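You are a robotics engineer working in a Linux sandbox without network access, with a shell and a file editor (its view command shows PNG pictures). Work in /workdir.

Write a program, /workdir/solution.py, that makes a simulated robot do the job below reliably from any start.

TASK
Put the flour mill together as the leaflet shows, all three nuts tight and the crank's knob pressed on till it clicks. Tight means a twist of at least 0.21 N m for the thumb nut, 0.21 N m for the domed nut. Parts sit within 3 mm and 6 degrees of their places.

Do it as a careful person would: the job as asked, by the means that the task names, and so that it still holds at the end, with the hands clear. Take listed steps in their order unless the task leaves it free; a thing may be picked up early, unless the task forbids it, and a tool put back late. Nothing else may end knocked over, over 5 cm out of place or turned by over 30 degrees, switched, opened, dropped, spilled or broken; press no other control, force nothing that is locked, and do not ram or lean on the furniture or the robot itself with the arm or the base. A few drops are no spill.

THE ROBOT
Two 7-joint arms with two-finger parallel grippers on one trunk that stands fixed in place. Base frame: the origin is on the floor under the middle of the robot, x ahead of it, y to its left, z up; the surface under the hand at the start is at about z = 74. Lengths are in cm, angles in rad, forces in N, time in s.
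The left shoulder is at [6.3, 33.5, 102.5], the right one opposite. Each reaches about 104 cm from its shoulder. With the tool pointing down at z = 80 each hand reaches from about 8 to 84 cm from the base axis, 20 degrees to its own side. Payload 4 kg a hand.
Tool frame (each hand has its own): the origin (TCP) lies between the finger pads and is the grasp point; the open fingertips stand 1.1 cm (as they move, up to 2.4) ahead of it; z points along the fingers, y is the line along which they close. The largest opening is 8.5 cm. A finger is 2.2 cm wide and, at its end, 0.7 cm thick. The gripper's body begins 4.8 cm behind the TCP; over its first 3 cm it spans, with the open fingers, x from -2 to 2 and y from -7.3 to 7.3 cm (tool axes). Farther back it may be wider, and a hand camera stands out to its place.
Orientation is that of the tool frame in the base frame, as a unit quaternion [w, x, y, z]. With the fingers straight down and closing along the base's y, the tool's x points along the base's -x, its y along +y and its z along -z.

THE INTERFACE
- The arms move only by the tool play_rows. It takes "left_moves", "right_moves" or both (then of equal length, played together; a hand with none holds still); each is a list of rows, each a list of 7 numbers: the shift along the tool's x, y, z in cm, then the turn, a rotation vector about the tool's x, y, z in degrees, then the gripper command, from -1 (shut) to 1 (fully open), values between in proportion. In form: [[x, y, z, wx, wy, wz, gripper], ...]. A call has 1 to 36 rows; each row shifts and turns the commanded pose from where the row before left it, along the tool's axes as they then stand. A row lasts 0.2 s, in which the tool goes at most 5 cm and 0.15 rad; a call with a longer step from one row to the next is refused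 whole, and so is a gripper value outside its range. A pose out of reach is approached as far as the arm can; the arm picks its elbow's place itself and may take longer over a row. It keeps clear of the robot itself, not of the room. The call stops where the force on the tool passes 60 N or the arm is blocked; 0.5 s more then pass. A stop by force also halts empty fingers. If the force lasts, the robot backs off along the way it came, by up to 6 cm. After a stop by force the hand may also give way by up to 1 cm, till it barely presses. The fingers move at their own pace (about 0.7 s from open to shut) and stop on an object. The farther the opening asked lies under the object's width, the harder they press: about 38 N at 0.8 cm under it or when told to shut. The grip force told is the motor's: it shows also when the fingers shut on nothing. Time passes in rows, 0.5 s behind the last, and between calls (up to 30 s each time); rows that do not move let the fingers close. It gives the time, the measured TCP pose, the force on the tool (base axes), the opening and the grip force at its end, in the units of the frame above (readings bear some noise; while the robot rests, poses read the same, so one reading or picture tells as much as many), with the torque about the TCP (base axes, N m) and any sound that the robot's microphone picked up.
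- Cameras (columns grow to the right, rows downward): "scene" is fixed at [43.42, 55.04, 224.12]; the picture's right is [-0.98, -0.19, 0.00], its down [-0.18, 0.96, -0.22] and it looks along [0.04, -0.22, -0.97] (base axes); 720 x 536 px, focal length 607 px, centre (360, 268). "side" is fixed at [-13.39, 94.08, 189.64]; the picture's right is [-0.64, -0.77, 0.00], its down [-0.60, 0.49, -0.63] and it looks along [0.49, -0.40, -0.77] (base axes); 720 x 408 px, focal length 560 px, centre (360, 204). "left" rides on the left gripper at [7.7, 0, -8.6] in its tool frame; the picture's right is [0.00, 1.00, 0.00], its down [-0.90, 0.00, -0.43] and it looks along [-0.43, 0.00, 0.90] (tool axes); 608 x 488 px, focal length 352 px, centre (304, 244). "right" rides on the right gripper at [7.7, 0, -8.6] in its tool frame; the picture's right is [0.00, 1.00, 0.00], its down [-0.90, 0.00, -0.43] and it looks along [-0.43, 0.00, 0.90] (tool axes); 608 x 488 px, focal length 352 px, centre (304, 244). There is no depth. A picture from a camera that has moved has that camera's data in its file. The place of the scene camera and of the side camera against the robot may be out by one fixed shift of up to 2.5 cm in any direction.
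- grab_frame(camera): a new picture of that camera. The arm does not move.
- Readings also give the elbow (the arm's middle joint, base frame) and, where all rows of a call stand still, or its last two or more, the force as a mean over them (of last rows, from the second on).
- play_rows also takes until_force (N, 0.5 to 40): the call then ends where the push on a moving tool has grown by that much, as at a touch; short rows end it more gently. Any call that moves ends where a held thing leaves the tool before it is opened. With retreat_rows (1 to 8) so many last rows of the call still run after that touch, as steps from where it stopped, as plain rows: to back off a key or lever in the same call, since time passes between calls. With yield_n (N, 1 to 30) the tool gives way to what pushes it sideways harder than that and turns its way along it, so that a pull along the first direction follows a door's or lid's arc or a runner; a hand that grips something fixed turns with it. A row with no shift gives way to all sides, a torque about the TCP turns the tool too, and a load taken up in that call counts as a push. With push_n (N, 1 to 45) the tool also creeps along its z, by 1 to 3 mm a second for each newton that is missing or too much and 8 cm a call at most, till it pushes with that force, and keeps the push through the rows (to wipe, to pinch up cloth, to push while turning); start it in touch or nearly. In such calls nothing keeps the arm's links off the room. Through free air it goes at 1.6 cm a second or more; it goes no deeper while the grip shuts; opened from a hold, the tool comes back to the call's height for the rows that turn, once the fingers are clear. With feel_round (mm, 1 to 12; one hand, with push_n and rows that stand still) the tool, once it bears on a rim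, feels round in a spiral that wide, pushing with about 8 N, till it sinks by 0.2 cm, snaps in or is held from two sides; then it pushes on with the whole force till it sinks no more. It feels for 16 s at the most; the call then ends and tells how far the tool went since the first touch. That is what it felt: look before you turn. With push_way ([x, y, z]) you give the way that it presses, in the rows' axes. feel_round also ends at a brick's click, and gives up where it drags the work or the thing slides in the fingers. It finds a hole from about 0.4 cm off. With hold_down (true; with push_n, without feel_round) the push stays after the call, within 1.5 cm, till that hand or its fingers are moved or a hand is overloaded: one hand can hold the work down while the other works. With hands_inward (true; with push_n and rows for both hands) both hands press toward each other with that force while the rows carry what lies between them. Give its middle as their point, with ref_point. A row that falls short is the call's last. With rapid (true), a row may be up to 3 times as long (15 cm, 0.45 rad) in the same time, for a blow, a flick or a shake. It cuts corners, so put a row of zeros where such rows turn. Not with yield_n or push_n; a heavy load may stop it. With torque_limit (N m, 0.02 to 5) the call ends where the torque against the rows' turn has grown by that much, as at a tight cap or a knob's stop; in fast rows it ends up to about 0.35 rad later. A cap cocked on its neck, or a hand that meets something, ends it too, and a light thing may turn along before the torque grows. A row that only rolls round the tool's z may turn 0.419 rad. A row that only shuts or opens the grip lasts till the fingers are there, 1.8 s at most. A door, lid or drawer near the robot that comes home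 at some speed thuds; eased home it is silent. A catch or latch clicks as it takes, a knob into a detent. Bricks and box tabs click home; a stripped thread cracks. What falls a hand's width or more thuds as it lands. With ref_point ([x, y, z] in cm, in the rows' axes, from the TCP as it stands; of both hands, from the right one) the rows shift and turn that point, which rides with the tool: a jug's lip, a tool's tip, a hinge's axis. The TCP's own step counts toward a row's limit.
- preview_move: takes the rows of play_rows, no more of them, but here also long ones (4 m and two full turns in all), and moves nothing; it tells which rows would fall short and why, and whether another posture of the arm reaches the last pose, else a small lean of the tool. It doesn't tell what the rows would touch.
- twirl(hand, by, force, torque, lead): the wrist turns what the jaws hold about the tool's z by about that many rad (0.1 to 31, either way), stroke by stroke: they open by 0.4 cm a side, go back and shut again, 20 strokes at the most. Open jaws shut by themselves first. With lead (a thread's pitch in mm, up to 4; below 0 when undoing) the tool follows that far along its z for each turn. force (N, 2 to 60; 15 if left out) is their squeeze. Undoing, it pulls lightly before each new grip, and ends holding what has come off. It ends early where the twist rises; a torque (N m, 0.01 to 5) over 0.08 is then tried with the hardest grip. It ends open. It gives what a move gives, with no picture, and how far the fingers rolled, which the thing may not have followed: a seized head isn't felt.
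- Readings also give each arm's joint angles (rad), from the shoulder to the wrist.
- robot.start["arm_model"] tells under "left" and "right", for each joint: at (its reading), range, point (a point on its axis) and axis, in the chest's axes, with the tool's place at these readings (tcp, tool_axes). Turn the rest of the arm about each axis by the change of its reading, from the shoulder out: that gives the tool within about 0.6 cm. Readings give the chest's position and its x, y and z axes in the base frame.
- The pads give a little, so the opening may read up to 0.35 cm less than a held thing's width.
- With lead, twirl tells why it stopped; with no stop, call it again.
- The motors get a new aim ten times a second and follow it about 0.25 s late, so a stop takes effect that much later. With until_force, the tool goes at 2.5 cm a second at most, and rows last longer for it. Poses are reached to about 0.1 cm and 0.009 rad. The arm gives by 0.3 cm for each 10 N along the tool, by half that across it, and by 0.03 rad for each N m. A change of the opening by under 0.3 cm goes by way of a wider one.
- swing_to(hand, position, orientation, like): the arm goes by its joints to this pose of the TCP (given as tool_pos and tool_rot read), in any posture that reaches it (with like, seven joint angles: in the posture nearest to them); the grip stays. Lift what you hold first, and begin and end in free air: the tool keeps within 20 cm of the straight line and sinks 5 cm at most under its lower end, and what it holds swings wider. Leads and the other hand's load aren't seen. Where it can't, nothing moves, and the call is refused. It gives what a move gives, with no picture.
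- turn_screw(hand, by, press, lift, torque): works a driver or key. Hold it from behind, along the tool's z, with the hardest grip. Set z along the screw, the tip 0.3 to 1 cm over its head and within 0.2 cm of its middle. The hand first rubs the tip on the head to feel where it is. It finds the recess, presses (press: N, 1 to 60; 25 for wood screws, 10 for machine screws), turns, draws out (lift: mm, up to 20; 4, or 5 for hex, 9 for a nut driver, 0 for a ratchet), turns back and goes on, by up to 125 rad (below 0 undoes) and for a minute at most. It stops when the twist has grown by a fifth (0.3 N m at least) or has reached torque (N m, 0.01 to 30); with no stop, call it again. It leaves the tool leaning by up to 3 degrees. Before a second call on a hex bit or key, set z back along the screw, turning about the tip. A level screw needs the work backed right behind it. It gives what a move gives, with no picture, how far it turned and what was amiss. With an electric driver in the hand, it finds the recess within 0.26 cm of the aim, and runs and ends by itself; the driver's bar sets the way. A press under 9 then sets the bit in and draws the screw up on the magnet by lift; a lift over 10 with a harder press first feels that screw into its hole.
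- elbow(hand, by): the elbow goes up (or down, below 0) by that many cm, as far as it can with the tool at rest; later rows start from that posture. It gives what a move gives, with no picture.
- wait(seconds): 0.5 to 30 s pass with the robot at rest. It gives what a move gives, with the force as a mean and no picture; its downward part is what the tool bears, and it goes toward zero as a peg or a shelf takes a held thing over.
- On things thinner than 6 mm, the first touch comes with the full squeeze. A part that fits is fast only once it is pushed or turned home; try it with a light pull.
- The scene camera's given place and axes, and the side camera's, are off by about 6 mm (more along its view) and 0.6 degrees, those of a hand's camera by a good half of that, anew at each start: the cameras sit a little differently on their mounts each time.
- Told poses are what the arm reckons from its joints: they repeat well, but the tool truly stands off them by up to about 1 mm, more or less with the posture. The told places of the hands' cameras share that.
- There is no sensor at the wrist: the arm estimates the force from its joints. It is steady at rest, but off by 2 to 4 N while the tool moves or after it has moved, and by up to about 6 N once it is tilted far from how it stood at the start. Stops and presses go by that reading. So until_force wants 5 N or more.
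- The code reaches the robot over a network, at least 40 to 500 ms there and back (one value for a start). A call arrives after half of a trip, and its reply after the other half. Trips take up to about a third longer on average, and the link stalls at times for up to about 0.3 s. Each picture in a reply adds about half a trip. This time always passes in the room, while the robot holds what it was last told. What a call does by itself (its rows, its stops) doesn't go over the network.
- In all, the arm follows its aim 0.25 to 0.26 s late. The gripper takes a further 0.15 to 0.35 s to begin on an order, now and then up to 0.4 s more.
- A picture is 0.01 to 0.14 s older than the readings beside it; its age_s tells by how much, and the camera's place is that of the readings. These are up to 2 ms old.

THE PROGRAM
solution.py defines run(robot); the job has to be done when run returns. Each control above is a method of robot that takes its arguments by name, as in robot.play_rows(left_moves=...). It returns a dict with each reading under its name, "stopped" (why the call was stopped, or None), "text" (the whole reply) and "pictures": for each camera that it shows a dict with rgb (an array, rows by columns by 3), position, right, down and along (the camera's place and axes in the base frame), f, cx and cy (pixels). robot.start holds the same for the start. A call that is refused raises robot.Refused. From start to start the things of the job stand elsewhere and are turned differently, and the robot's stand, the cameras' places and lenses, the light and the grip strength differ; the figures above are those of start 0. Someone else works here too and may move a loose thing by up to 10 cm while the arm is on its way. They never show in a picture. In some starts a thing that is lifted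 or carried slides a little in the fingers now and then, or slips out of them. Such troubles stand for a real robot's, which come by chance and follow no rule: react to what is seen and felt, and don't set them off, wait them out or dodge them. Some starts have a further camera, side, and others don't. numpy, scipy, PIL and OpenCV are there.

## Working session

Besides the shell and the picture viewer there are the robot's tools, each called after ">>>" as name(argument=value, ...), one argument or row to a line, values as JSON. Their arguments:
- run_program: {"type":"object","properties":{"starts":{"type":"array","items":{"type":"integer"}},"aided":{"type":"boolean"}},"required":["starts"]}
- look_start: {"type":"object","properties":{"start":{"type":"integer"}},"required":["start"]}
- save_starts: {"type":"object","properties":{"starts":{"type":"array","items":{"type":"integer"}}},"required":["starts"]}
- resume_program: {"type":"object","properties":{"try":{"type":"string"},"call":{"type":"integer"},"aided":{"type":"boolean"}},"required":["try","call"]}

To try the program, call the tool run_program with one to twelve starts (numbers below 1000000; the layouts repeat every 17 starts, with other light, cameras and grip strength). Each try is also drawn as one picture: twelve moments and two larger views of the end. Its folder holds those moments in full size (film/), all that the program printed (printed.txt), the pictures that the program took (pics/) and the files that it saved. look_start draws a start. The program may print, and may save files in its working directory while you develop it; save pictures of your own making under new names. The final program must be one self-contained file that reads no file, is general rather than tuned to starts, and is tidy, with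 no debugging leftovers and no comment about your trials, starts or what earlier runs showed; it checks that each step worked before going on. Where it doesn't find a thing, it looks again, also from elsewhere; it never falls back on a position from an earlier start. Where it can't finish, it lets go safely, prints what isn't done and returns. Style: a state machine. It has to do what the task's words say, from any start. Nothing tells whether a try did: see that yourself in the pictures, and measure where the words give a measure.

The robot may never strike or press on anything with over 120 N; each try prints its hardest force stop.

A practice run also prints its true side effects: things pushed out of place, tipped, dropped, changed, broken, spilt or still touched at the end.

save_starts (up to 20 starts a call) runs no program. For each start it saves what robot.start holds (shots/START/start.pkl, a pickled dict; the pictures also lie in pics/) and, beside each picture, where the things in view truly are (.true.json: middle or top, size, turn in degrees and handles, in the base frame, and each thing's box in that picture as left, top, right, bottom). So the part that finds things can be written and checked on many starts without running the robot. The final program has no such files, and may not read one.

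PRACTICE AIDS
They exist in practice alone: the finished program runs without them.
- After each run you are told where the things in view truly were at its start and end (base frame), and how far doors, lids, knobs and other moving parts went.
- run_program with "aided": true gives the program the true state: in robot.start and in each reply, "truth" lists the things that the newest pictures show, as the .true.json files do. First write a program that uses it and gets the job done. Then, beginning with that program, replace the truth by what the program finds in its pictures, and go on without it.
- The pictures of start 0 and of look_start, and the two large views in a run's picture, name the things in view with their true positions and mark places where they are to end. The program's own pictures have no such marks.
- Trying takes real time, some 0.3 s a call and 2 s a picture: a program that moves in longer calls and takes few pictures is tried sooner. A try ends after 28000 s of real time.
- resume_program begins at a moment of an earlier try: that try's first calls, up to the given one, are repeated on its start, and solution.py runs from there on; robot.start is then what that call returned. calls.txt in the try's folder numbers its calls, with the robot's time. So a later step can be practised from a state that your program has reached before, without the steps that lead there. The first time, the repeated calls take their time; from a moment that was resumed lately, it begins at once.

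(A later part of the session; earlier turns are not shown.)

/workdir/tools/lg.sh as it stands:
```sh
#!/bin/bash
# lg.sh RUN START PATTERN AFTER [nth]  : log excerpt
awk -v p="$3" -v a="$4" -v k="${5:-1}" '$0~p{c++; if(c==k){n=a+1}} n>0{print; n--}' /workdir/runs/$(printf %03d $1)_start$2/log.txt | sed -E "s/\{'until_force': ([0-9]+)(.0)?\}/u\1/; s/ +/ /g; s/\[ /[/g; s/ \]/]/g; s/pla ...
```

>>> run_program(
  starts=[1956,2059,2162,2265,2368,2471,2574,2677,2780,2883],
)

```text
start 1956: the program ran to its end; ended at 2160 s after 619 calls; force stops 0; side effects: none; picture: runs/021_start1956/film.png
truly, at the start (base frame, cm): flour drawer middle [53.6, 49.7, 76.9], turned -90.0 degrees; flour drawer middle [53.6, 58.9, 76.9], turned -90.0 degrees; bronze bearing middle [55.7, -15.7, 75.2], turned 177.0 degrees; spindle middle [56.0, 15.3, 84.8], turned -90.0 degrees; lower millstone middle [54.4, 77.6, 75.7], turned 62.0 degrees; feed worm middle [47.0, 77.9, 75.5], turned 125.0 degrees; upper millstone middle [47.5, 69.0, 76.0], turned -90.0 degrees; stone case middle [37.5, 74.1, 77.9], turned -14.0 degrees; hopper middle [39.5, 50.5, 78.7], turned -90.0 degrees; black pillar middle [56.0, 8.0, 81.1], turned -90.0 degrees; black pillar middle [56.0, 1.2, 81.1], turned -90.0 degrees; bridge bar middle [36.7, 4.5, 76.5], turned -90.0 degrees; white bush middle [51.4, -10.2, 76.7], turned -52.0 degrees; crank middle [62.4, 36.8, 75.8], turned 89.0 degrees; thumb nut middle [46.0, 18.9, 75.9], turned -161.0 degrees; thumb nut middle [60.2, -2.5, 75.9], turned 75.0 degrees
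truly, at the end (base frame, cm): flour drawer middle [51.0, 37.3, 77.9], turned -90.0 degrees; flour drawer middle [50.9, 27.9, 77.9], turned -90.0 degrees; spindle middle [53.3, 32.5, 90.4], turned -93.0 degrees; lower millstone middle [53.3, 32.6, 84.3], turned -2.0 degrees; feed worm middle [53.3, 32.5, 86.7], turned -2.0 degrees; upper millstone middle [53.2, 32.4, 86.0], turned 151.0 degrees; stone case middle [53.2, 32.5, 84.9], turned -141.0 degrees; hopper middle [53.2, 32.6, 90.5], turned -74.0 degrees; black pillar middle [53.3, 25.0, 88.1], turned -65.0 degrees; black pillar middle [53.3, 40.0, 88.1], turned -65.0 degrees; bridge bar middle [53.3, 32.6, 94.5], turned -90.0 degrees; white bush middle [53.3, 32.5, 95.7], turned -33.0 degrees; crank middle [53.3, 27.7, 99.1], turned -91.0 degrees; thumb nut middle [53.3, 25.0, 95.8], turned 159.0 degrees; thumb nut middle [53.3, 40.0, 95.8], turned 143.0 degrees; domed nut middle [53.3, 32.4, 99.8], turned -124.0 degrees
pick, bridge bar: it is no longer between the fingers
The bridge bar has left the fingers.
The mill is put together.

start 2059: the program ran to its end; ended at 2240 s after 767 calls; force stops 0; side effects: none; picture: runs/021_start2059/film.png
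truly, at the start (base frame, cm): flour drawer middle [48.6, 49.7, 76.9], turned -90.0 degrees; flour drawer middle [48.6, 58.9, 76.9], turned -90.0 degrees; bronze bearing middle [33.1, -8.8, 76.4], turned -64.0 degrees; spindle middle [51.0, 15.3, 84.8], turned -90.0 degrees; lower millstone middle [50.7, 78.2, 75.6], turned 146.0 degrees; feed worm middle [29.7, 43.2, 76.7], turned 156.0 degrees; upper millstone middle [28.9, 74.5, 76.0], turned 108.0 degrees; stone case middle [37.9, 75.9, 77.9], turned 153.0 degrees; hopper middle [34.5, 50.5, 78.7], turned -90.0 degrees; black pillar middle [51.0, 8.0, 81.1], turned -90.0 degrees; black pillar middle [51.0, 1.2, 81.1], turned -90.0 degrees; bridge bar middle [31.7, 4.5, 76.5], turned -90.0 degrees; white bush middle [60.8, -7.0, 75.3], turned 95.0 degrees; crank middle [28.6, 24.3, 77.0], turned -95.0 degrees; thumb nut middle [38.0, 11.4, 75.9], turned -147.0 degrees; thumb nut middle [57.5, 18.9, 74.7], turned 170.0 degrees
truly, at the end (base frame, cm): flour drawer middle [45.9, 27.8, 77.9], turned -90.0 degrees; flour drawer middle [46.0, 37.3, 77.9], turned -90.0 degrees; bronze bearing middle [48.3, 32.6, 81.8], turned -29.0 degrees; spindle middle [48.3, 32.5, 90.4], turned -90.0 degrees; lower millstone middle [48.2, 32.6, 84.3], turned -180.0 degrees; feed worm middle [48.3, 32.6, 86.7], turned 90.0 degrees; upper millstone middle [48.2, 32.6, 86.0], turned 179.0 degrees; stone case middle [48.2, 32.6, 84.9], turned 38.0 degrees; hopper middle [48.2, 32.5, 90.5], turned -102.0 degrees; black pillar middle [48.3, 25.1, 88.1], turned -92.0 degrees; black pillar middle [48.3, 40.1, 88.1], turned -25.0 degrees; bridge bar middle [48.3, 32.6, 94.5], turned -90.0 degrees; white bush middle [48.3, 32.5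, 95.7], turned -30.0 degrees; crank middle [48.3, 27.8, 99.1], turned -90.0 degrees; thumb nut middle [48.3, 25.1, 95.8], turned -179.0 degrees; thumb nut middle [48.3, 40.1, 95.8], turned -167.0 degrees
pick, hopper: the left hand stopped short
The hopper has left the fingers.
carry, pillar: the left arm stopped short
The pillar has left the fingers.
carry, crank: the right arm stopped short
The crank has left the fingers.
pick, domed nut: the left hand stopped short
The domed nut has left the fingers.
The mill is put together.

start 2162: the program ran to its end; ended at 2383 s after 802 calls; force stops 0; side effects: none; picture: runs/021_start2162/film.png
truly, at the start (base frame, cm): flour drawer middle [53.6, 44.7, 76.9], turned -90.0 degrees; flour drawer middle [53.6, 53.9, 76.9], turned -90.0 degrees; bronze bearing middle [61.7, -9.8, 75.2], turned 98.0 degrees; spindle middle [56.0, 10.3, 84.8], turned -90.0 degrees; lower millstone middle [55.6, 68.3, 76.1], turned -113.0 degrees; feed worm middle [33.7, 33.2, 76.7], turned -147.0 degrees; upper millstone middle [45.0, 74.1, 74.8], turned 159.0 degrees; stone case middle [39.5, 56.5, 77.9], turned -90.0 degrees; hopper middle [39.5, 45.5, 78.7], turned -90.0 degrees; black pillar middle [56.0, 3.0, 81.1], turned -90.0 degrees; black pillar middle [56.0, -3.8, 81.1], turned -90.0 degrees; bridge bar middle [36.7, -0.5, 76.5], turned -90.0 degrees; white bush middle [51.4, 7.8, 76.7], turned 2.0 degrees; crank middle [63.0, 9.6, 76.4], turned -75.0 degrees; thumb nut middle [42.9, -12.5, 75.9], turned -114.0 degrees; thumb nut middle [32.4, 25.0, 75.9], turned 125.0 degrees
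truly, at the end (base frame, cm): flour drawer middle [50.9, 32.3, 77.9], turned -90.0 degrees; flour drawer middle [50.9, 22.8, 77.9], turned -90.0 degrees; bronze bearing middle [53.3, 27.6, 81.8], turned 139.0 degrees; spindle middle [53.3, 27.5, 90.4], turned -89.0 degrees; lower millstone middle [53.3, 27.6, 84.3], turned -89.0 degrees; feed worm middle [53.3, 27.5, 86.7], turned -180.0 degrees; upper millstone middle [53.2, 27.5, 86.0], turned 67.0 degrees; stone case middle [53.3, 27.5, 84.9], turned 81.0 degrees; hopper middle [53.3, 27.6, 90.5], turned -95.0 degrees; black pillar middle [53.3, 20.0, 88.1], turned -60.0 degrees; black pillar middle [53.3, 35.0, 88.1], turned -60.0 degrees; bridge bar middle [53.3, 27.5, 94.5], turned -90.0 degrees; white bush middle [53.3, 27.5, 95.7], turned 48.0 degrees; crank middle [53.3, 22.7, 99.1], turned -91.0 degrees; thumb nut middle [53.3, 20.1, 95.8], turned -146.0 degrees; thumb nut middle [53.3, 35.1, 95.8], turned 134.0 degrees
carry, drawer: the left arm stopped short
The drawer has left the fingers.
carry, lower millstone: the left arm stopped short
The lower millstone has left the fingers.
check, stone case: it is not in its place
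approach, thumb nut: it lies the other way up
carry, thumb nut: the left arm stopped short
The thumb nut has left the fingers.
The mill is put together.

start 2265: the program ran to its end; ended at 2136 s after 639 calls; force stops 0; side effects: none; picture: runs/021_start2265/film.png
truly, at the start (base frame, cm): flour drawer middle [58.6, 39.7, 76.9], turned -90.0 degrees; flour drawer middle [58.6, 48.9, 76.9], turned -90.0 degrees; bronze bearing middle [55.2, -26.0, 75.2], turned 36.0 degrees; spindle middle [61.0, 5.3, 84.8], turned -90.0 degrees; lower millstone middle [61.0, 68.9, 74.9], turned -142.0 degrees; feed worm middle [37.2, 63.0, 76.7], turned -23.0 degrees; upper millstone middle [49.6, 67.2, 75.7], turned 79.0 degrees; stone case middle [44.5, 51.5, 77.9], turned -90.0 degrees; hopper middle [44.5, 40.5, 78.7], turned -90.0 degrees; black pillar middle [61.0, -2.0, 81.1], turned -90.0 degrees; black pillar middle [61.0, -8.8, 81.1], turned -90.0 degrees; bridge bar middle [41.7, -5.5, 76.5], turned -90.0 degrees; white bush middle [49.5, -11.7, 76.7], turned -109.0 degrees; crank middle [69.6, -5.1, 76.4], turned -133.0 degrees; thumb nut middle [38.5, 11.1, 75.9], turned 110.0 degrees; thumb nut middle [65.5, -19.0, 75.9], turned -32.0 degrees
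truly, at the end (base frame, cm): flour drawer middle [55.9, 17.8, 77.9], turned -90.0 degrees; flour drawer middle [55.9, 27.2, 77.9], turned -90.0 degrees; bronze bearing middle [58.3, 22.6, 81.8], turned 114.0 degrees; spindle middle [58.3, 22.5, 90.4], turned -91.0 degrees; lower millstone middle [58.3, 22.5, 84.3], turned -92.0 degrees; feed worm middle [58.3, 22.5, 86.7], turned 178.0 degrees; upper millstone middle [58.2, 22.5, 86.0], turned 1.0 degrees; stone case middle [58.2, 22.4, 84.9], turned 15.0 degrees; hopper middle [58.3, 22.5, 90.5], turned -107.0 degrees; black pillar middle [58.3, 30.0, 88.1], turned -49.0 degrees; black pillar middle [58.3, 15.0, 88.1], turned -70.0 degrees; bridge bar middle [58.3, 22.5, 94.5], turned -90.0 degrees; white bush middle [58.3, 22.4, 95.7], turned -57.0 degrees; crank middle [58.3, 17.7, 99.1], turned -91.0 degrees; thumb nut middle [58.3, 30.0, 95.8], turned 84.0 degrees; domed nut middle [58.3, 22.3, 99.8], turned -124.0 degrees
The mill is put together.

start 2368: the program ran to its end; ended at 2011 s after 584 calls; force stops 0; side effects: none; picture: runs/021_start2368/film.png
truly, at the start (base frame, cm): flour drawer middle [63.6, 39.7, 76.9], turned -90.0 degrees; flour drawer middle [63.6, 48.9, 76.9], turned -90.0 degrees; bronze bearing middle [75.3, -16.8, 75.2], turned 52.0 degrees; spindle middle [66.0, 5.3, 84.8], turned -90.0 degrees; lower millstone middle [49.7, 68.0, 75.6], turned 15.0 degrees; feed worm middle [66.0, 69.0, 75.5], turned -145.0 degrees; upper millstone middle [57.8, 63.8, 76.0], turned 36.0 degrees; stone case middle [49.5, 51.5, 77.9], turned -90.0 degrees; hopper middle [49.5, 40.5, 78.7], turned -90.0 degrees; black pillar middle [66.0, -2.0, 81.1], turned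 -90.0 degrees; black pillar middle [66.0, -8.8, 81.1], turned -90.0 degrees; bridge bar middle [46.7, -5.5, 76.5], turned -90.0 degrees; white bush middle [59.3, -13.0, 76.7], turned -113.0 degrees; crank middle [53.2, 0.6, 77.8], turned -90.0 degrees; thumb nut middle [75.8, 17.3, 74.7], turned 110.0 degrees; thumb nut middle [43.1, 21.4, 75.9], turned 167.0 degrees
truly, at the end (base frame, cm): flour drawer middle [60.9, 17.8, 77.9], turned -90.0 degrees; flour drawer middle [60.9, 27.2, 77.9], turned -90.0 degrees; spindle middle [63.3, 22.4, 90.4], turned -90.0 degrees; lower millstone middle [63.3, 22.5, 84.3], turned -90.0 degrees; feed worm middle [63.3, 22.5, 86.7], turned 180.0 degrees; upper millstone middle [63.3, 22.5, 86.0], turned -43.0 degrees; stone case middle [63.3, 22.4, 84.9], turned -1.0 degrees; hopper middle [63.2, 22.4, 90.5], turned -105.0 degrees; black pillar middle [63.4, 30.0, 88.1], turned -54.0 degrees; black pillar middle [63.2, 14.9, 88.1], turned -91.0 degrees; bridge bar middle [63.2, 22.5, 94.5], turned -90.0 degrees; white bush middle [63.2, 22.4, 95.7], turned -69.0 degrees; crank middle [63.3, 17.7, 99.1], turned -90.0 degrees; thumb nut middle [63.3, 30.0, 95.8], turned 170.0 degrees; thumb nut middle [63.3, 15.0, 95.8], turned 82.0 degrees; domed nut middle [63.3, 22.3, 99.8], turned 102.0 degrees
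The mill is put together.

start 2471: the program ran to its end; ended at 1897 s after 642 calls; force stops 0; side effects: none; picture: runs/021_start2471/film.png
truly, at the start (base frame, cm): flour drawer middle [58.6, 39.7, 76.9], turned -90.0 degrees; flour drawer middle [58.6, 48.9, 76.9], turned -90.0 degrees; bronze bearing middle [43.3, -18.5, 76.4], turned -5.0 degrees; spindle middle [61.0, 5.3, 84.8], turned -90.0 degrees; lower millstone middle [51.9, 67.4, 75.8], turned 27.0 degrees; feed worm middle [37.1, 58.1, 76.7], turned -104.0 degrees; upper millstone middle [52.5, 59.0, 76.0], turned -90.0 degrees; stone case middle [44.5, 51.5, 77.9], turned -90.0 degrees; hopper middle [44.5, 40.5, 78.7], turned -90.0 degrees; black pillar middle [61.0, -2.0, 81.1], turned -90.0 degrees; black pillar middle [61.0, -8.8, 81.1], turned -90.0 degrees; bridge bar middle [41.7, -5.5, 76.5], turned -90.0 degrees; white bush middle [43.4, 6.6, 76.7], turned -10.0 degrees; crank middle [48.2, 0.6, 77.8], turned -90.0 degrees; thumb nut middle [67.4, 25.9, 74.7], turned 0.0 degrees; thumb nut middle [70.0, 16.2, 74.7], turned -9.0 degrees
truly, at the end (base frame, cm): flour drawer middle [56.0, 17.9, 77.9], turned -90.0 degrees; flour drawer middle [56.0, 27.3, 77.9], turned -90.0 degrees; bronze bearing middle [58.3, 22.5, 81.8], turned 54.0 degrees; spindle middle [58.3, 22.4, 90.4], turned -90.0 degrees; lower millstone middle [58.4, 22.5, 84.3], turned -90.0 degrees; feed worm middle [58.3, 22.5, 86.7], turned 0.0 degrees; upper millstone middle [58.4, 22.5, 86.0], turned -35.0 degrees; stone case middle [58.4, 22.5, 84.9], turned 15.0 degrees; hopper middle [58.4, 22.6, 90.5], turned -108.0 degrees; black pillar middle [58.4, 29.9, 88.1], turned -49.0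 degrees; black pillar middle [58.4, 15.0, 88.1], turned -70.0 degrees; bridge bar middle [58.4, 22.4, 94.5], turned -90.0 degrees; white bush middle [58.3, 22.4, 95.7], turned 54.0 degrees; crank middle [58.4, 17.6, 99.1], turned -90.0 degrees; thumb nut middle [58.3, 15.0, 95.8], turned -136.0 degrees; thumb nut middle [58.3, 30.0, 95.8], turned -2.0 degrees
approach, domed nut: it lies the other way up
The mill is put together.

start 2574: the program ran to its end; ended at 2141 s after 824 calls; force stops 0; side effects: none; picture: runs/021_start2574/film.png
truly, at the start (base frame, cm): flour drawer middle [58.6, 39.7, 76.9], turned -90.0 degrees; flour drawer middle [58.6, 48.9, 76.9], turned -90.0 degrees; bronze bearing middle [52.3, -8.8, 76.4], turned 135.0 degrees; spindle middle [61.0, 5.3, 84.8], turned -90.0 degrees; lower millstone middle [57.4, 68.7, 75.5], turned -148.0 degrees; feed worm middle [38.6, 54.2, 76.7], turned -58.0 degrees; upper millstone middle [41.3, 68.3, 75.5], turned 40.0 degrees; stone case middle [44.5, 51.5, 77.9], turned -90.0 degrees; hopper middle [44.5, 40.5, 78.7], turned -90.0 degrees; black pillar middle [61.0, -2.0, 81.1], turned -90.0 degrees; black pillar middle [61.0, -8.8, 81.1], turned -90.0 degrees; bridge bar middle [41.7, -5.5, 76.5], turned -90.0 degrees; white bush middle [68.3, -4.5, 75.3], turned 90.0 degrees; crank middle [70.5, 3.1, 75.8], turned -43.0 degrees; thumb nut middle [55.2, -24.0, 74.7], turned -129.0 degrees; thumb nut middle [50.7, 0.9, 75.9], turned 149.0 degrees
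truly, at the end (base frame, cm): flour drawer middle [56.0, 27.3, 77.9], turned -90.0 degrees; flour drawer middle [55.9, 17.8, 77.9], turned -90.0 degrees; bronze bearing middle [58.3, 22.5, 81.8], turned -177.0 degrees; spindle middle [61.5, 12.7, 83.7], turned -107.0 degrees; lower millstone middle [57.4, 68.7, 75.5], turned -148.0 degrees; feed worm middle [38.6, 54.2, 76.7], turned -58.0 degrees; upper millstone middle [41.3, 68.3, 75.5], turned 40.0 degrees; stone case middle [44.5, 51.5, 77.9], turned -90.0 degrees; hopper middle [44.5, 40.5, 78.7], turned -90.0 degrees; black pillar middle [61.0, -2.0, 81.1], turned -90.0 degrees; black pillar middle [61.0, -8.8, 81.1], turned -90.0 degrees; bridge bar middle [41.7, -5.5, 76.5], turned -90.0 degrees; white bush middle [68.3, -4.5, 75.3], turned 90.0 degrees; crank middle [70.5, 3.1, 75.8], turned -43.0 degrees; thumb nut middle [55.2, -24.0, 74.7], turned -129.0 degrees; thumb nut middle [50.7, 0.9, 75.9], turned 150.0 degrees
approach, drawer: it is no longer where it was
pick, bearing: it is no longer between the fingers
The bearing has left the fingers.
carry, spindle: the left arm stopped short
The spindle has left the fingers.
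pick, spindle: the fingers missed it
pick, spindle: the fingers missed it
pick, spindle: the fingers missed it
pick, spindle: the fingers missed it
pick, spindle: the fingers missed it
pick, spindle: the fingers missed it
pick, spindle: the fingers missed it
pick, spindle: the fingers missed it
pick, spindle: the fingers missed it
Not done: spindle, lower millstone, feed worm, upper millstone, stone case, hopper, pillar, pillar, bridge bar, bush, thumb nut, thumb nut, crank, domed nut, knob

start 2677: the program ran to its end; ended at 2330 s after 700 calls; force stops 0; side effects: none; picture: runs/021_start2677/film.png
truly, at the start (base frame, cm): flour drawer middle [48.6, 49.7, 76.9], turned -90.0 degrees; flour drawer middle [48.6, 58.9, 76.9], turned -90.0 degrees; bronze bearing middle [42.9, -14.6, 75.2], turned -176.0 degrees; spindle middle [51.0, 15.3, 84.8], turned -90.0 degrees; lower millstone middle [51.1, 78.2, 75.6], turned 164.0 degrees; feed worm middle [53.0, 67.4, 76.7], turned 5.0 degrees; upper millstone middle [42.5, 69.0, 76.0], turned -90.0 degrees; stone case middle [34.5, 61.5, 77.9], turned -90.0 degrees; hopper middle [40.2, 79.4, 77.7], turned 122.0 degrees; black pillar middle [51.0, 8.0, 81.1], turned -90.0 degrees; black pillar middle [51.0, 1.2, 81.1], turned -90.0 degrees; bridge bar middle [31.7, 4.5, 76.5], turned -90.0 degrees; white bush middle [54.2, -15.8, 75.3], turned -168.0 degrees; crank middle [41.1, 11.8, 77.0], turned 24.0 degrees; thumb nut middle [46.5, -8.7, 75.9], turned 117.0 degrees; thumb nut middle [59.4, 32.1, 74.7], turned -148.0 degrees
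truly, at the end (base frame, cm): flour drawer middle [45.9, 27.8, 77.9], turned -90.0 degrees; flour drawer middle [46.0, 37.3, 77.9], turned -90.0 degrees; spindle middle [48.3, 32.5, 90.4], turned -87.0 degrees; lower millstone middle [48.3, 32.5, 84.3], turned -87.0 degrees; feed worm middle [48.3, 32.5, 86.7], turned 3.0 degrees; upper millstone middle [48.3, 32.6, 86.0], turned -175.0 degrees; stone case middle [48.3, 32.6, 84.9], turned -110.0 degrees; hopper middle [48.2, 32.5, 90.5], turned 27.0 degrees; black pillar middle [48.3, 25.1, 88.1], turned -83.0 degrees; black pillar middle [48.3, 40.1, 88.1], turned -89.0 degrees; bridge bar middle [48.3, 32.5, 94.5], turned -90.0 degrees; white bush middle [48.3, 32.4, 95.7], turned 2.0 degrees; crank middle [48.3, 27.7, 99.1], turned -90.0 degrees; thumb nut middle [48.3, 25.0, 95.8], turned 162.0 degrees; thumb nut middle [48.4, 40.0, 95.8], turned -137.0 degrees; domed nut middle [48.3, 32.3, 99.8], turned -29.0 degrees
insert, bush: it does not go on
The mill is put together.

start 2780: the program ran to its end; ended at 2174 s after 736 calls; force stops 0; side effects: none; picture: runs/021_start2780/film.png
truly, at the start (base frame, cm): flour drawer middle [68.6, 39.7, 76.9], turned -90.0 degrees; flour drawer middle [68.6, 48.9, 76.9], turned -90.0 degrees; bronze bearing middle [57.9, -8.8, 76.4], turned -6.0 degrees; spindle middle [71.0, 5.3, 84.8], turned -90.0 degrees; lower millstone middle [71.0, 59.0, 76.1], turned -90.0 degrees; feed worm middle [61.1, 68.5, 75.5], turned 102.0 degrees; upper millstone middle [50.0, 68.9, 75.4], turned 32.0 degrees; stone case middle [54.5, 51.5, 77.9], turned -90.0 degrees; hopper middle [54.5, 40.5, 78.7], turned -90.0 degrees; black pillar middle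 [71.0, -2.0, 81.1], turned -90.0 degrees; black pillar middle [71.0, -8.8, 81.1], turned -90.0 degrees; bridge bar middle [51.7, -5.5, 76.5], turned -90.0 degrees; white bush middle [51.5, 12.7, 76.7], turned -155.0 degrees; crank middle [75.5, 0.9, 77.0], turned 92.0 degrees; thumb nut middle [59.2, 8.3, 75.9], turned 79.0 degrees; thumb nut middle [79.5, 21.5, 74.7], turned -174.0 degrees
truly, at the end (base frame, cm): flour drawer middle [66.0, 17.8, 77.9], turned -90.0 degrees; flour drawer middle [66.0, 27.1, 77.9], turned -90.0 degrees; bronze bearing middle [68.3, 22.6, 81.8], turned 32.0 degrees; spindle middle [68.3, 22.4, 90.4], turned -90.0 degrees; lower millstone middle [68.3, 22.5, 84.3], turned -90.0 degrees; feed worm middle [68.3, 22.5, 86.7], turned 0.0 degrees; upper millstone middle [68.2, 22.5, 86.0], turned -123.0 degrees; stone case middle [68.3, 22.5, 84.9], turned -45.0 degrees; hopper middle [68.3, 22.5, 90.5], turned -138.0 degrees; black pillar middle [68.4, 15.0, 88.1], turned 10.0 degrees; black pillar middle [68.4, 30.0, 88.1], turned -120.0 degrees; bridge bar middle [68.3, 22.5, 94.5], turned -90.0 degrees; white bush middle [68.3, 22.4, 95.7], turned 143.0 degrees; crank middle [68.4, 17.7, 99.1], turned -90.0 degrees; thumb nut middle [68.3, 30.0, 95.8], turned 89.0 degrees; thumb nut middle [68.3, 15.0, 95.8], turned 164.0 degrees
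shut, drawer: the hand has no room to shut it
approach, knob: it is no longer where it was
The mill is put together.

start 2883: the program ran to its end; ended at 2419 s after 794 calls; force stops 0; side effects: none; picture: runs/021_start2883/film.png
truly, at the start (base frame, cm): flour drawer middle [48.6, 49.7, 76.9], turned -90.0 degrees; flour drawer middle [48.6, 58.9, 76.9], turned -90.0 degrees; bronze bearing middle [46.0, 11.8, 76.4], turned -26.0 degrees; spindle middle [51.0, 15.3, 84.8], turned -90.0 degrees; lower millstone middle [49.7, 74.1, 76.1], turned -122.0 degrees; feed worm middle [35.4, 73.8, 76.7], turned 115.0 degrees; upper millstone middle [42.1, 79.1, 74.8], turned -100.0 degrees; stone case middle [34.5, 61.5, 77.9], turned -90.0 degrees; hopper middle [34.5, 50.5, 78.7], turned -90.0 degrees; black pillar middle [51.0, 8.0, 81.1], turned -90.0 degrees; black pillar middle [51.0, 1.2, 81.1], turned -90.0 degrees; bridge bar middle [31.7, 4.5, 76.5], turned -90.0 degrees; white bush middle [38.7, -9.2, 76.7], turned -33.0 degrees; crank middle [27.5, 35.6, 77.0], turned 81.0 degrees; thumb nut middle [57.3, 10.0, 75.3], turned 97.0 degrees; thumb nut middle [49.9, -13.4, 74.7], turned -102.0 degrees
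truly, at the end (base frame, cm): flour drawer middle [46.0, 37.2, 77.9], turned -90.0 degrees; flour drawer middle [46.0, 27.8, 77.9], turned -90.0 degrees; bronze bearing middle [48.3, 32.6, 81.8], turned 31.0 degrees; spindle middle [48.3, 32.5, 90.4], turned -90.0 degrees; lower millstone middle [48.3, 32.5, 84.3], turned -89.0 degrees; feed worm middle [48.3, 32.5, 86.7], turned 91.0 degrees; upper millstone middle [48.4, 32.5, 86.0], turned 155.0 degrees; stone case middle [48.3, 32.5, 84.9], turned 135.0 degrees; hopper middle [48.3, 32.5, 90.5], turned -108.0 degrees; black pillar middle [48.3, 40.0, 88.1], turned -8.0 degrees; black pillar middle [48.3, 25.0, 88.1], turned -47.0 degrees; bridge bar middle [48.3, 32.5, 94.5], turned -90.0 degrees; white bush middle [48.3, 32.4, 95.7], turned 8.0 degrees; crank middle [48.4, 27.7, 99.1], turned -90.0 degrees; thumb nut middle [48.3, 25.0, 95.8], turned 161.0 degrees; thumb nut middle [48.3, 40.0, 95.8], turned -32.0 degrees
approach, drawer: it is no longer where it was
pick, bearing: the left hand stopped short
The bearing has left the fingers.
carry, upper millstone: the left arm stopped short
The upper millstone has left the fingers.
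approach, domed nut: it lies the other way up
The mill is put together.
```

```bash
cd /workdir; W=190 tools/lg.sh 21 2574 "SETBACK carry spindle" 110
```

```text
!! SETBACK carry spindle the left arm stopped short
RECOVER spindle cpu 130 
 #217 458s l p1 [1.71 1.82 104.08] F [1 -1 1] w 0.99 
SEARCH spindle cpu 130 
 #218 471s l swing [-2.53 7.04 110.14] F [-1 -1 -1] w 0.99 
 #219 473s l p1 [-2.53 7.04 110.13] F [-1 -1 -1] w 8.49 
 look v55 call 220
 #221 484s l swing [-2.52 -7.04 110.17] F [0 -1 -2] w 8.49 
 look v56 call 222
 #223 488s l swing [-5.36 9.23 106.6] F [0 -1 1] w 8.49 
 look v57 call 224
 fit track BODY sup 0.80 c [-1.21 -0.01 85.99] d [-0.1 -0.01 0.] rot [0 0 -0.1] yaw -0.1 tilt 0.0
 fit track BODY sup 0.80 c [-1.22 -0.01 85.99] d [-0.01 -0.01 0.] rot [0 0 -0.1] yaw -0.1 tilt 0.0
 fit find_started SPINDLE sup 0.17 c [-0.15 -0.05 90.35] d [-0.15 -0.05 -0.05] rot [-0.6 1.9 0.8] yaw 0.8 tilt 1.9
 fit find_started SPINDLE sup 0.17 c [-0.14 -0.03 90.34] d [-0.14 -0.03 -0.06] rot [0 1.7 0.9] yaw 6.8 tilt 1.7
 fit find_started SPINDLE sup 0.17 c [-0.15 -0.05 90.35] d [-0.15 -0.05 -0.05] rot [-0.8 1.8 0.3] yaw -2.7 tilt 1.9
 fit find_started SPINDLE sup 0.15 c [-0.1 -0.02 90.9] d [-0.1 -0.02 -0.] rot [-0.1 1.7 -0.3] yaw 17.6 tilt 1.7
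 likeness 0.09
 likeness 0.09
 likeness 0.09
 likeness 0.07
 #225 492s l swing [-3.2 -4.49 99.89] F [1 -2 0] w 8.49 
 look v58 call 226
 #227 493s l swing [-3.15 0.68 100.95] F [1 -1 0] w 8.49 
 look v59 call 228
 #229 495s l swing [6.9 -4.44 99.9] F [-2 -2 0] w 8.49 
 look v60 call 230
 #231 497s l swing [6.8 0.65 100.92] F [0 -3 0] w 8.49 
 look v61 call 232
 fit fit_square SPINDLE sup 0.08 c [2.74 -17.19 84.8] d [0.01 0.01 -0.] rot [0 0 0.] yaw 0.0 tilt 0.0
 fit fit_square SPINDLE sup 0.09 c [2.76 -17.26 84.8] d [0.03 -0.06 -0.] rot [0.3 0 1.] yaw 19.0 tilt 0.3
 fit fit_square SPINDLE sup 0.07 c [2.78 -17.2 84.8] d [0.05 -0.01 0.] rot [0 0.2 -0.7] yaw -18.7 tilt 0.2
 fit fit_square SPINDLE sup 0.10 c [2.79 -17.2 84.8] d [0.06 -0.01 0.] rot [0.2 0.2 -0.4] yaw 35.6 tilt 0.2
 fit fit_square SPINDLE sup 0.07 c [2.77 -17.18 84.8] d [0.04 0.01 0.] rot [-0.1 0.1 -0.2] yaw -36.2 tilt 0.2
 seen spindle 0.26 [-7.7 -2.6 77.] t92 | 0.25 [-6.9 -4.5 83.1] t39 | 0.24 [-7.7 -0.1 77.] t92 |
 #233 536s l swing [-2.01 8.61 103.18] F [-1 -2 -1] w 8.49 
 look v62 call 234
 #235 544s l swing [-0.49 -8.55 103.12] F [0 -2 -2] w 8.49 
 look v63 call 236
 #237 548s l swing [-7.77 10.06 103.97] F [-1 -2 -1] w 8.49 
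 #238 550s l swing [-7.85 9.97 99.49] F [-2 -2 -1] w 8.49 
 look v64 call 239
 #240 554s l swing [12.66 4.87 103.93] F [0 -2 -1] w 8.49 
 #241 555s l swing [12.61 4.86 99.67] F [-1 -1 -1] w 8.49 
 look v65 call 242
 #243 559s l swing [-14.65 10.87 104.03] F [0 -2 -2] w 8.49 
 #244 560s l swing [-14.66 10.82 99.7] F [1 -2 -1] w 8.49 
 look v66 call 245
 #246 563s l swing [-2.05 26.69 99.65] F [-2 -3 -2] w 8.49 
 look v67 call 247
 #248 564s l swing [-12.05 28.67 99.71] F [-1 -2 -1] w 8.49 
 look v68 call 249
 #250 568s l swing [-0.95 46.37 99.68] F [-1 -1 -1] w 8.49 
 look v69 call 251
 #252 570s l swing [-10.92 46.33 99.72] F [-2 -2 -1] w 8.49 
 look v70 call 253
 #254 573s l swing [-23.32 38.46 112.] F [1 -2 -2] w 8.49 
 #255 576s r swing [-9.27 -50.2 108.32] F [-1 -2 -1] w 8.51 
 #256 579s r swing [-1.46 -29.78 102.43] F [0 -2 -1] w 8.51 
 look v71 call 257
 #258 583s r swing [-17.25 -7.98 103.59] F [0 -2 -2] w 8.51 
 look v72 call 259
 #260 589s r swing [-4.34 -2. 103.98] F [-2 0 -2] w 8.51 
 #261 590s r swing [-4.37 -1.98 99.91] F [-2 -1 1] w 8.51 
 look v73 call 262
 #263 596s r swing [-8.16 -13.87 103.97] F [-1 -2 -1] w 8.51 
 #264 597s r swing [-8.13 -13.87 100.41] F [0 -2 0] w 8.51 
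 look v74 call 265
 #266 600s r swing [10.01 -18.99 103.53] F [-3 0 0] w 8.51 
 look v75 call 267
 #268 602s r swing [-14.02 -2.76 99.69] F [-2 -2 0] w 8.51 
 look v76 call 269
 #270 604s r swing [-11.93 -22.75 99.79] F [-1 -1 0] w 8.51 
 look v77 call 271
 #272 608s r swing [15.12 -27.35 99.7] F [-2 -2 -1] w 8.51 
 look v78 call 273
 #274 610s r swing [9.13 -43.39 99.76] F [-1 -2 -2] w 8.51 
 look v79 call 275
 #276 614s r swing [-11.97 -42.68 99.75] F [-1 -1 -2] w 8.51 
 look v80 call 277
 fit fit_square SPINDLE sup 0.09 c [2.76 -17.21 84.8] d [0.03 -0.02 -0.] rot [0.1 0 0.8] yaw 0.8 tilt 0.1
 fit fit_square SPINDLE sup 0.10 c [2.72 -17.16 84.8] d [-0.01 0.03 0.] rot [-0.1 -0.1 0.6] yaw 18.6 tilt 0.1
 fit fit_square SPINDLE sup 0.09 c [2.74 -17.22 84.8] d [0.01 -0.02 0.] rot [0.1 0.1 -0.4] yaw -18.4 tilt 0.1
 fit fit_square SPINDLE sup 0.09 c [2.71 -17.18 84.8] d [-0.02 0.02 0.] rot [-0.1 -0.1 -0.3] yaw 35.7 tilt 0.1
 fit fit_square SPINDLE sup 0.09 c [2.74 -17.2 84.8] d [0.01 0 -0.] rot [0 0 -0.6] yaw -36.6 tilt 0.0
 seen spindle 0.29 [-19.7 31.9 84.8] t0 | 0.26 [-20.3 32.6 85.1] t9 | 0.26 [-19. 32.5 85.] t10 |
 seen domed nut 0.25 [-20.4 31.3 76.4] t0 | 0.23 [3.2 -13.7 76.4] t0 | 0.23 [-7.6 8.6 77.3] t0 |
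 found spindle (array([-19.67, 31.85, 84.8]), 0)
 found domed nut None
CHOOSE spindle cpu 250 {'wswing_to': 441, 'wgrab_frame': 107, 'wprows': 279}
APPROACH spindle cpu 253 
 #278 650s r swing [-23.23 -60.53 112.] F [0 -1 -1] w 8.51 
 #279 652s l p1 [-23.29 38.47 111.99] F [0 -2 -2] w 3.45 
 #280 654s l swing [-19.68 31.8 96.85] F [0 -3 -2] w 3.45 
 look v81 call 281
 fit measure SPINDLE sup 0.29 c [-19.52 31.81 84.8] d [0.15 -0.04 -0.] rot [0 0 -2.1] yaw 28.6 tilt 0.0
 fit measure SPINDLE sup 0.32 c [-19.47 31.69 84.8] d [0.1 0.03 -0.] rot [0 0 -0.7] yaw 26.9 tilt 0.0
 fit fit_square SPINDLE sup 0.31 c [-19.48 31.79 84.8] d [0.04 -0.02 -0.] rot [0 0 -1.6] yaw 27.0 tilt 0.0
 fit fit_square SPINDLE sup 0.23 c [-19.53 31.83 84.8] d [-0.01 0.03 0.] rot [0 0 -0.2] yaw 46.4 tilt 0.0
 fit fit_square SPINDLE sup 0.30 c [-19.49 31.81 84.8] d [0.03 0 -0.] rot [0 0 0.4] yaw 11.0 tilt 0.0
 fit fit_square SPINDLE sup 0.22 c [-19.53 31.83 84.8] d [-0.01 0.02 0.] rot [0 0 -0.] yaw 64.6 tilt 0.0
 fit fit_square SPINDLE sup 0.25 c [-19.55 31.83 84.8] d [-0.02 0.03 0.] rot [0 0 1.5] yaw -5.9 tilt 0.0
 likeness 0.31
 move left cost 0.4 fam (0, 0, 0, 1.5) w 1.18 spin 345 open 3.4 -> None
PICK spindle cpu 254 
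 #282 656s l p2 [-19.49 31.82 95.84] F [-1 -1 -1] w 3.45 
 #283 658s l p10 u8 [-19.48 31.81 90.85] F [0 -2 -2] w 3.45 
 #284 659s l p2 [-19.5 31.8 90.85] F [0 -2 -1] w 3.45 
 #285 661s l p1 [-19.49 31.81 90.85] F [0 -2 -2] w 0.0 
!! SETBACK pick spindle the fingers missed it
RECOVER spindle cpu 254 
```

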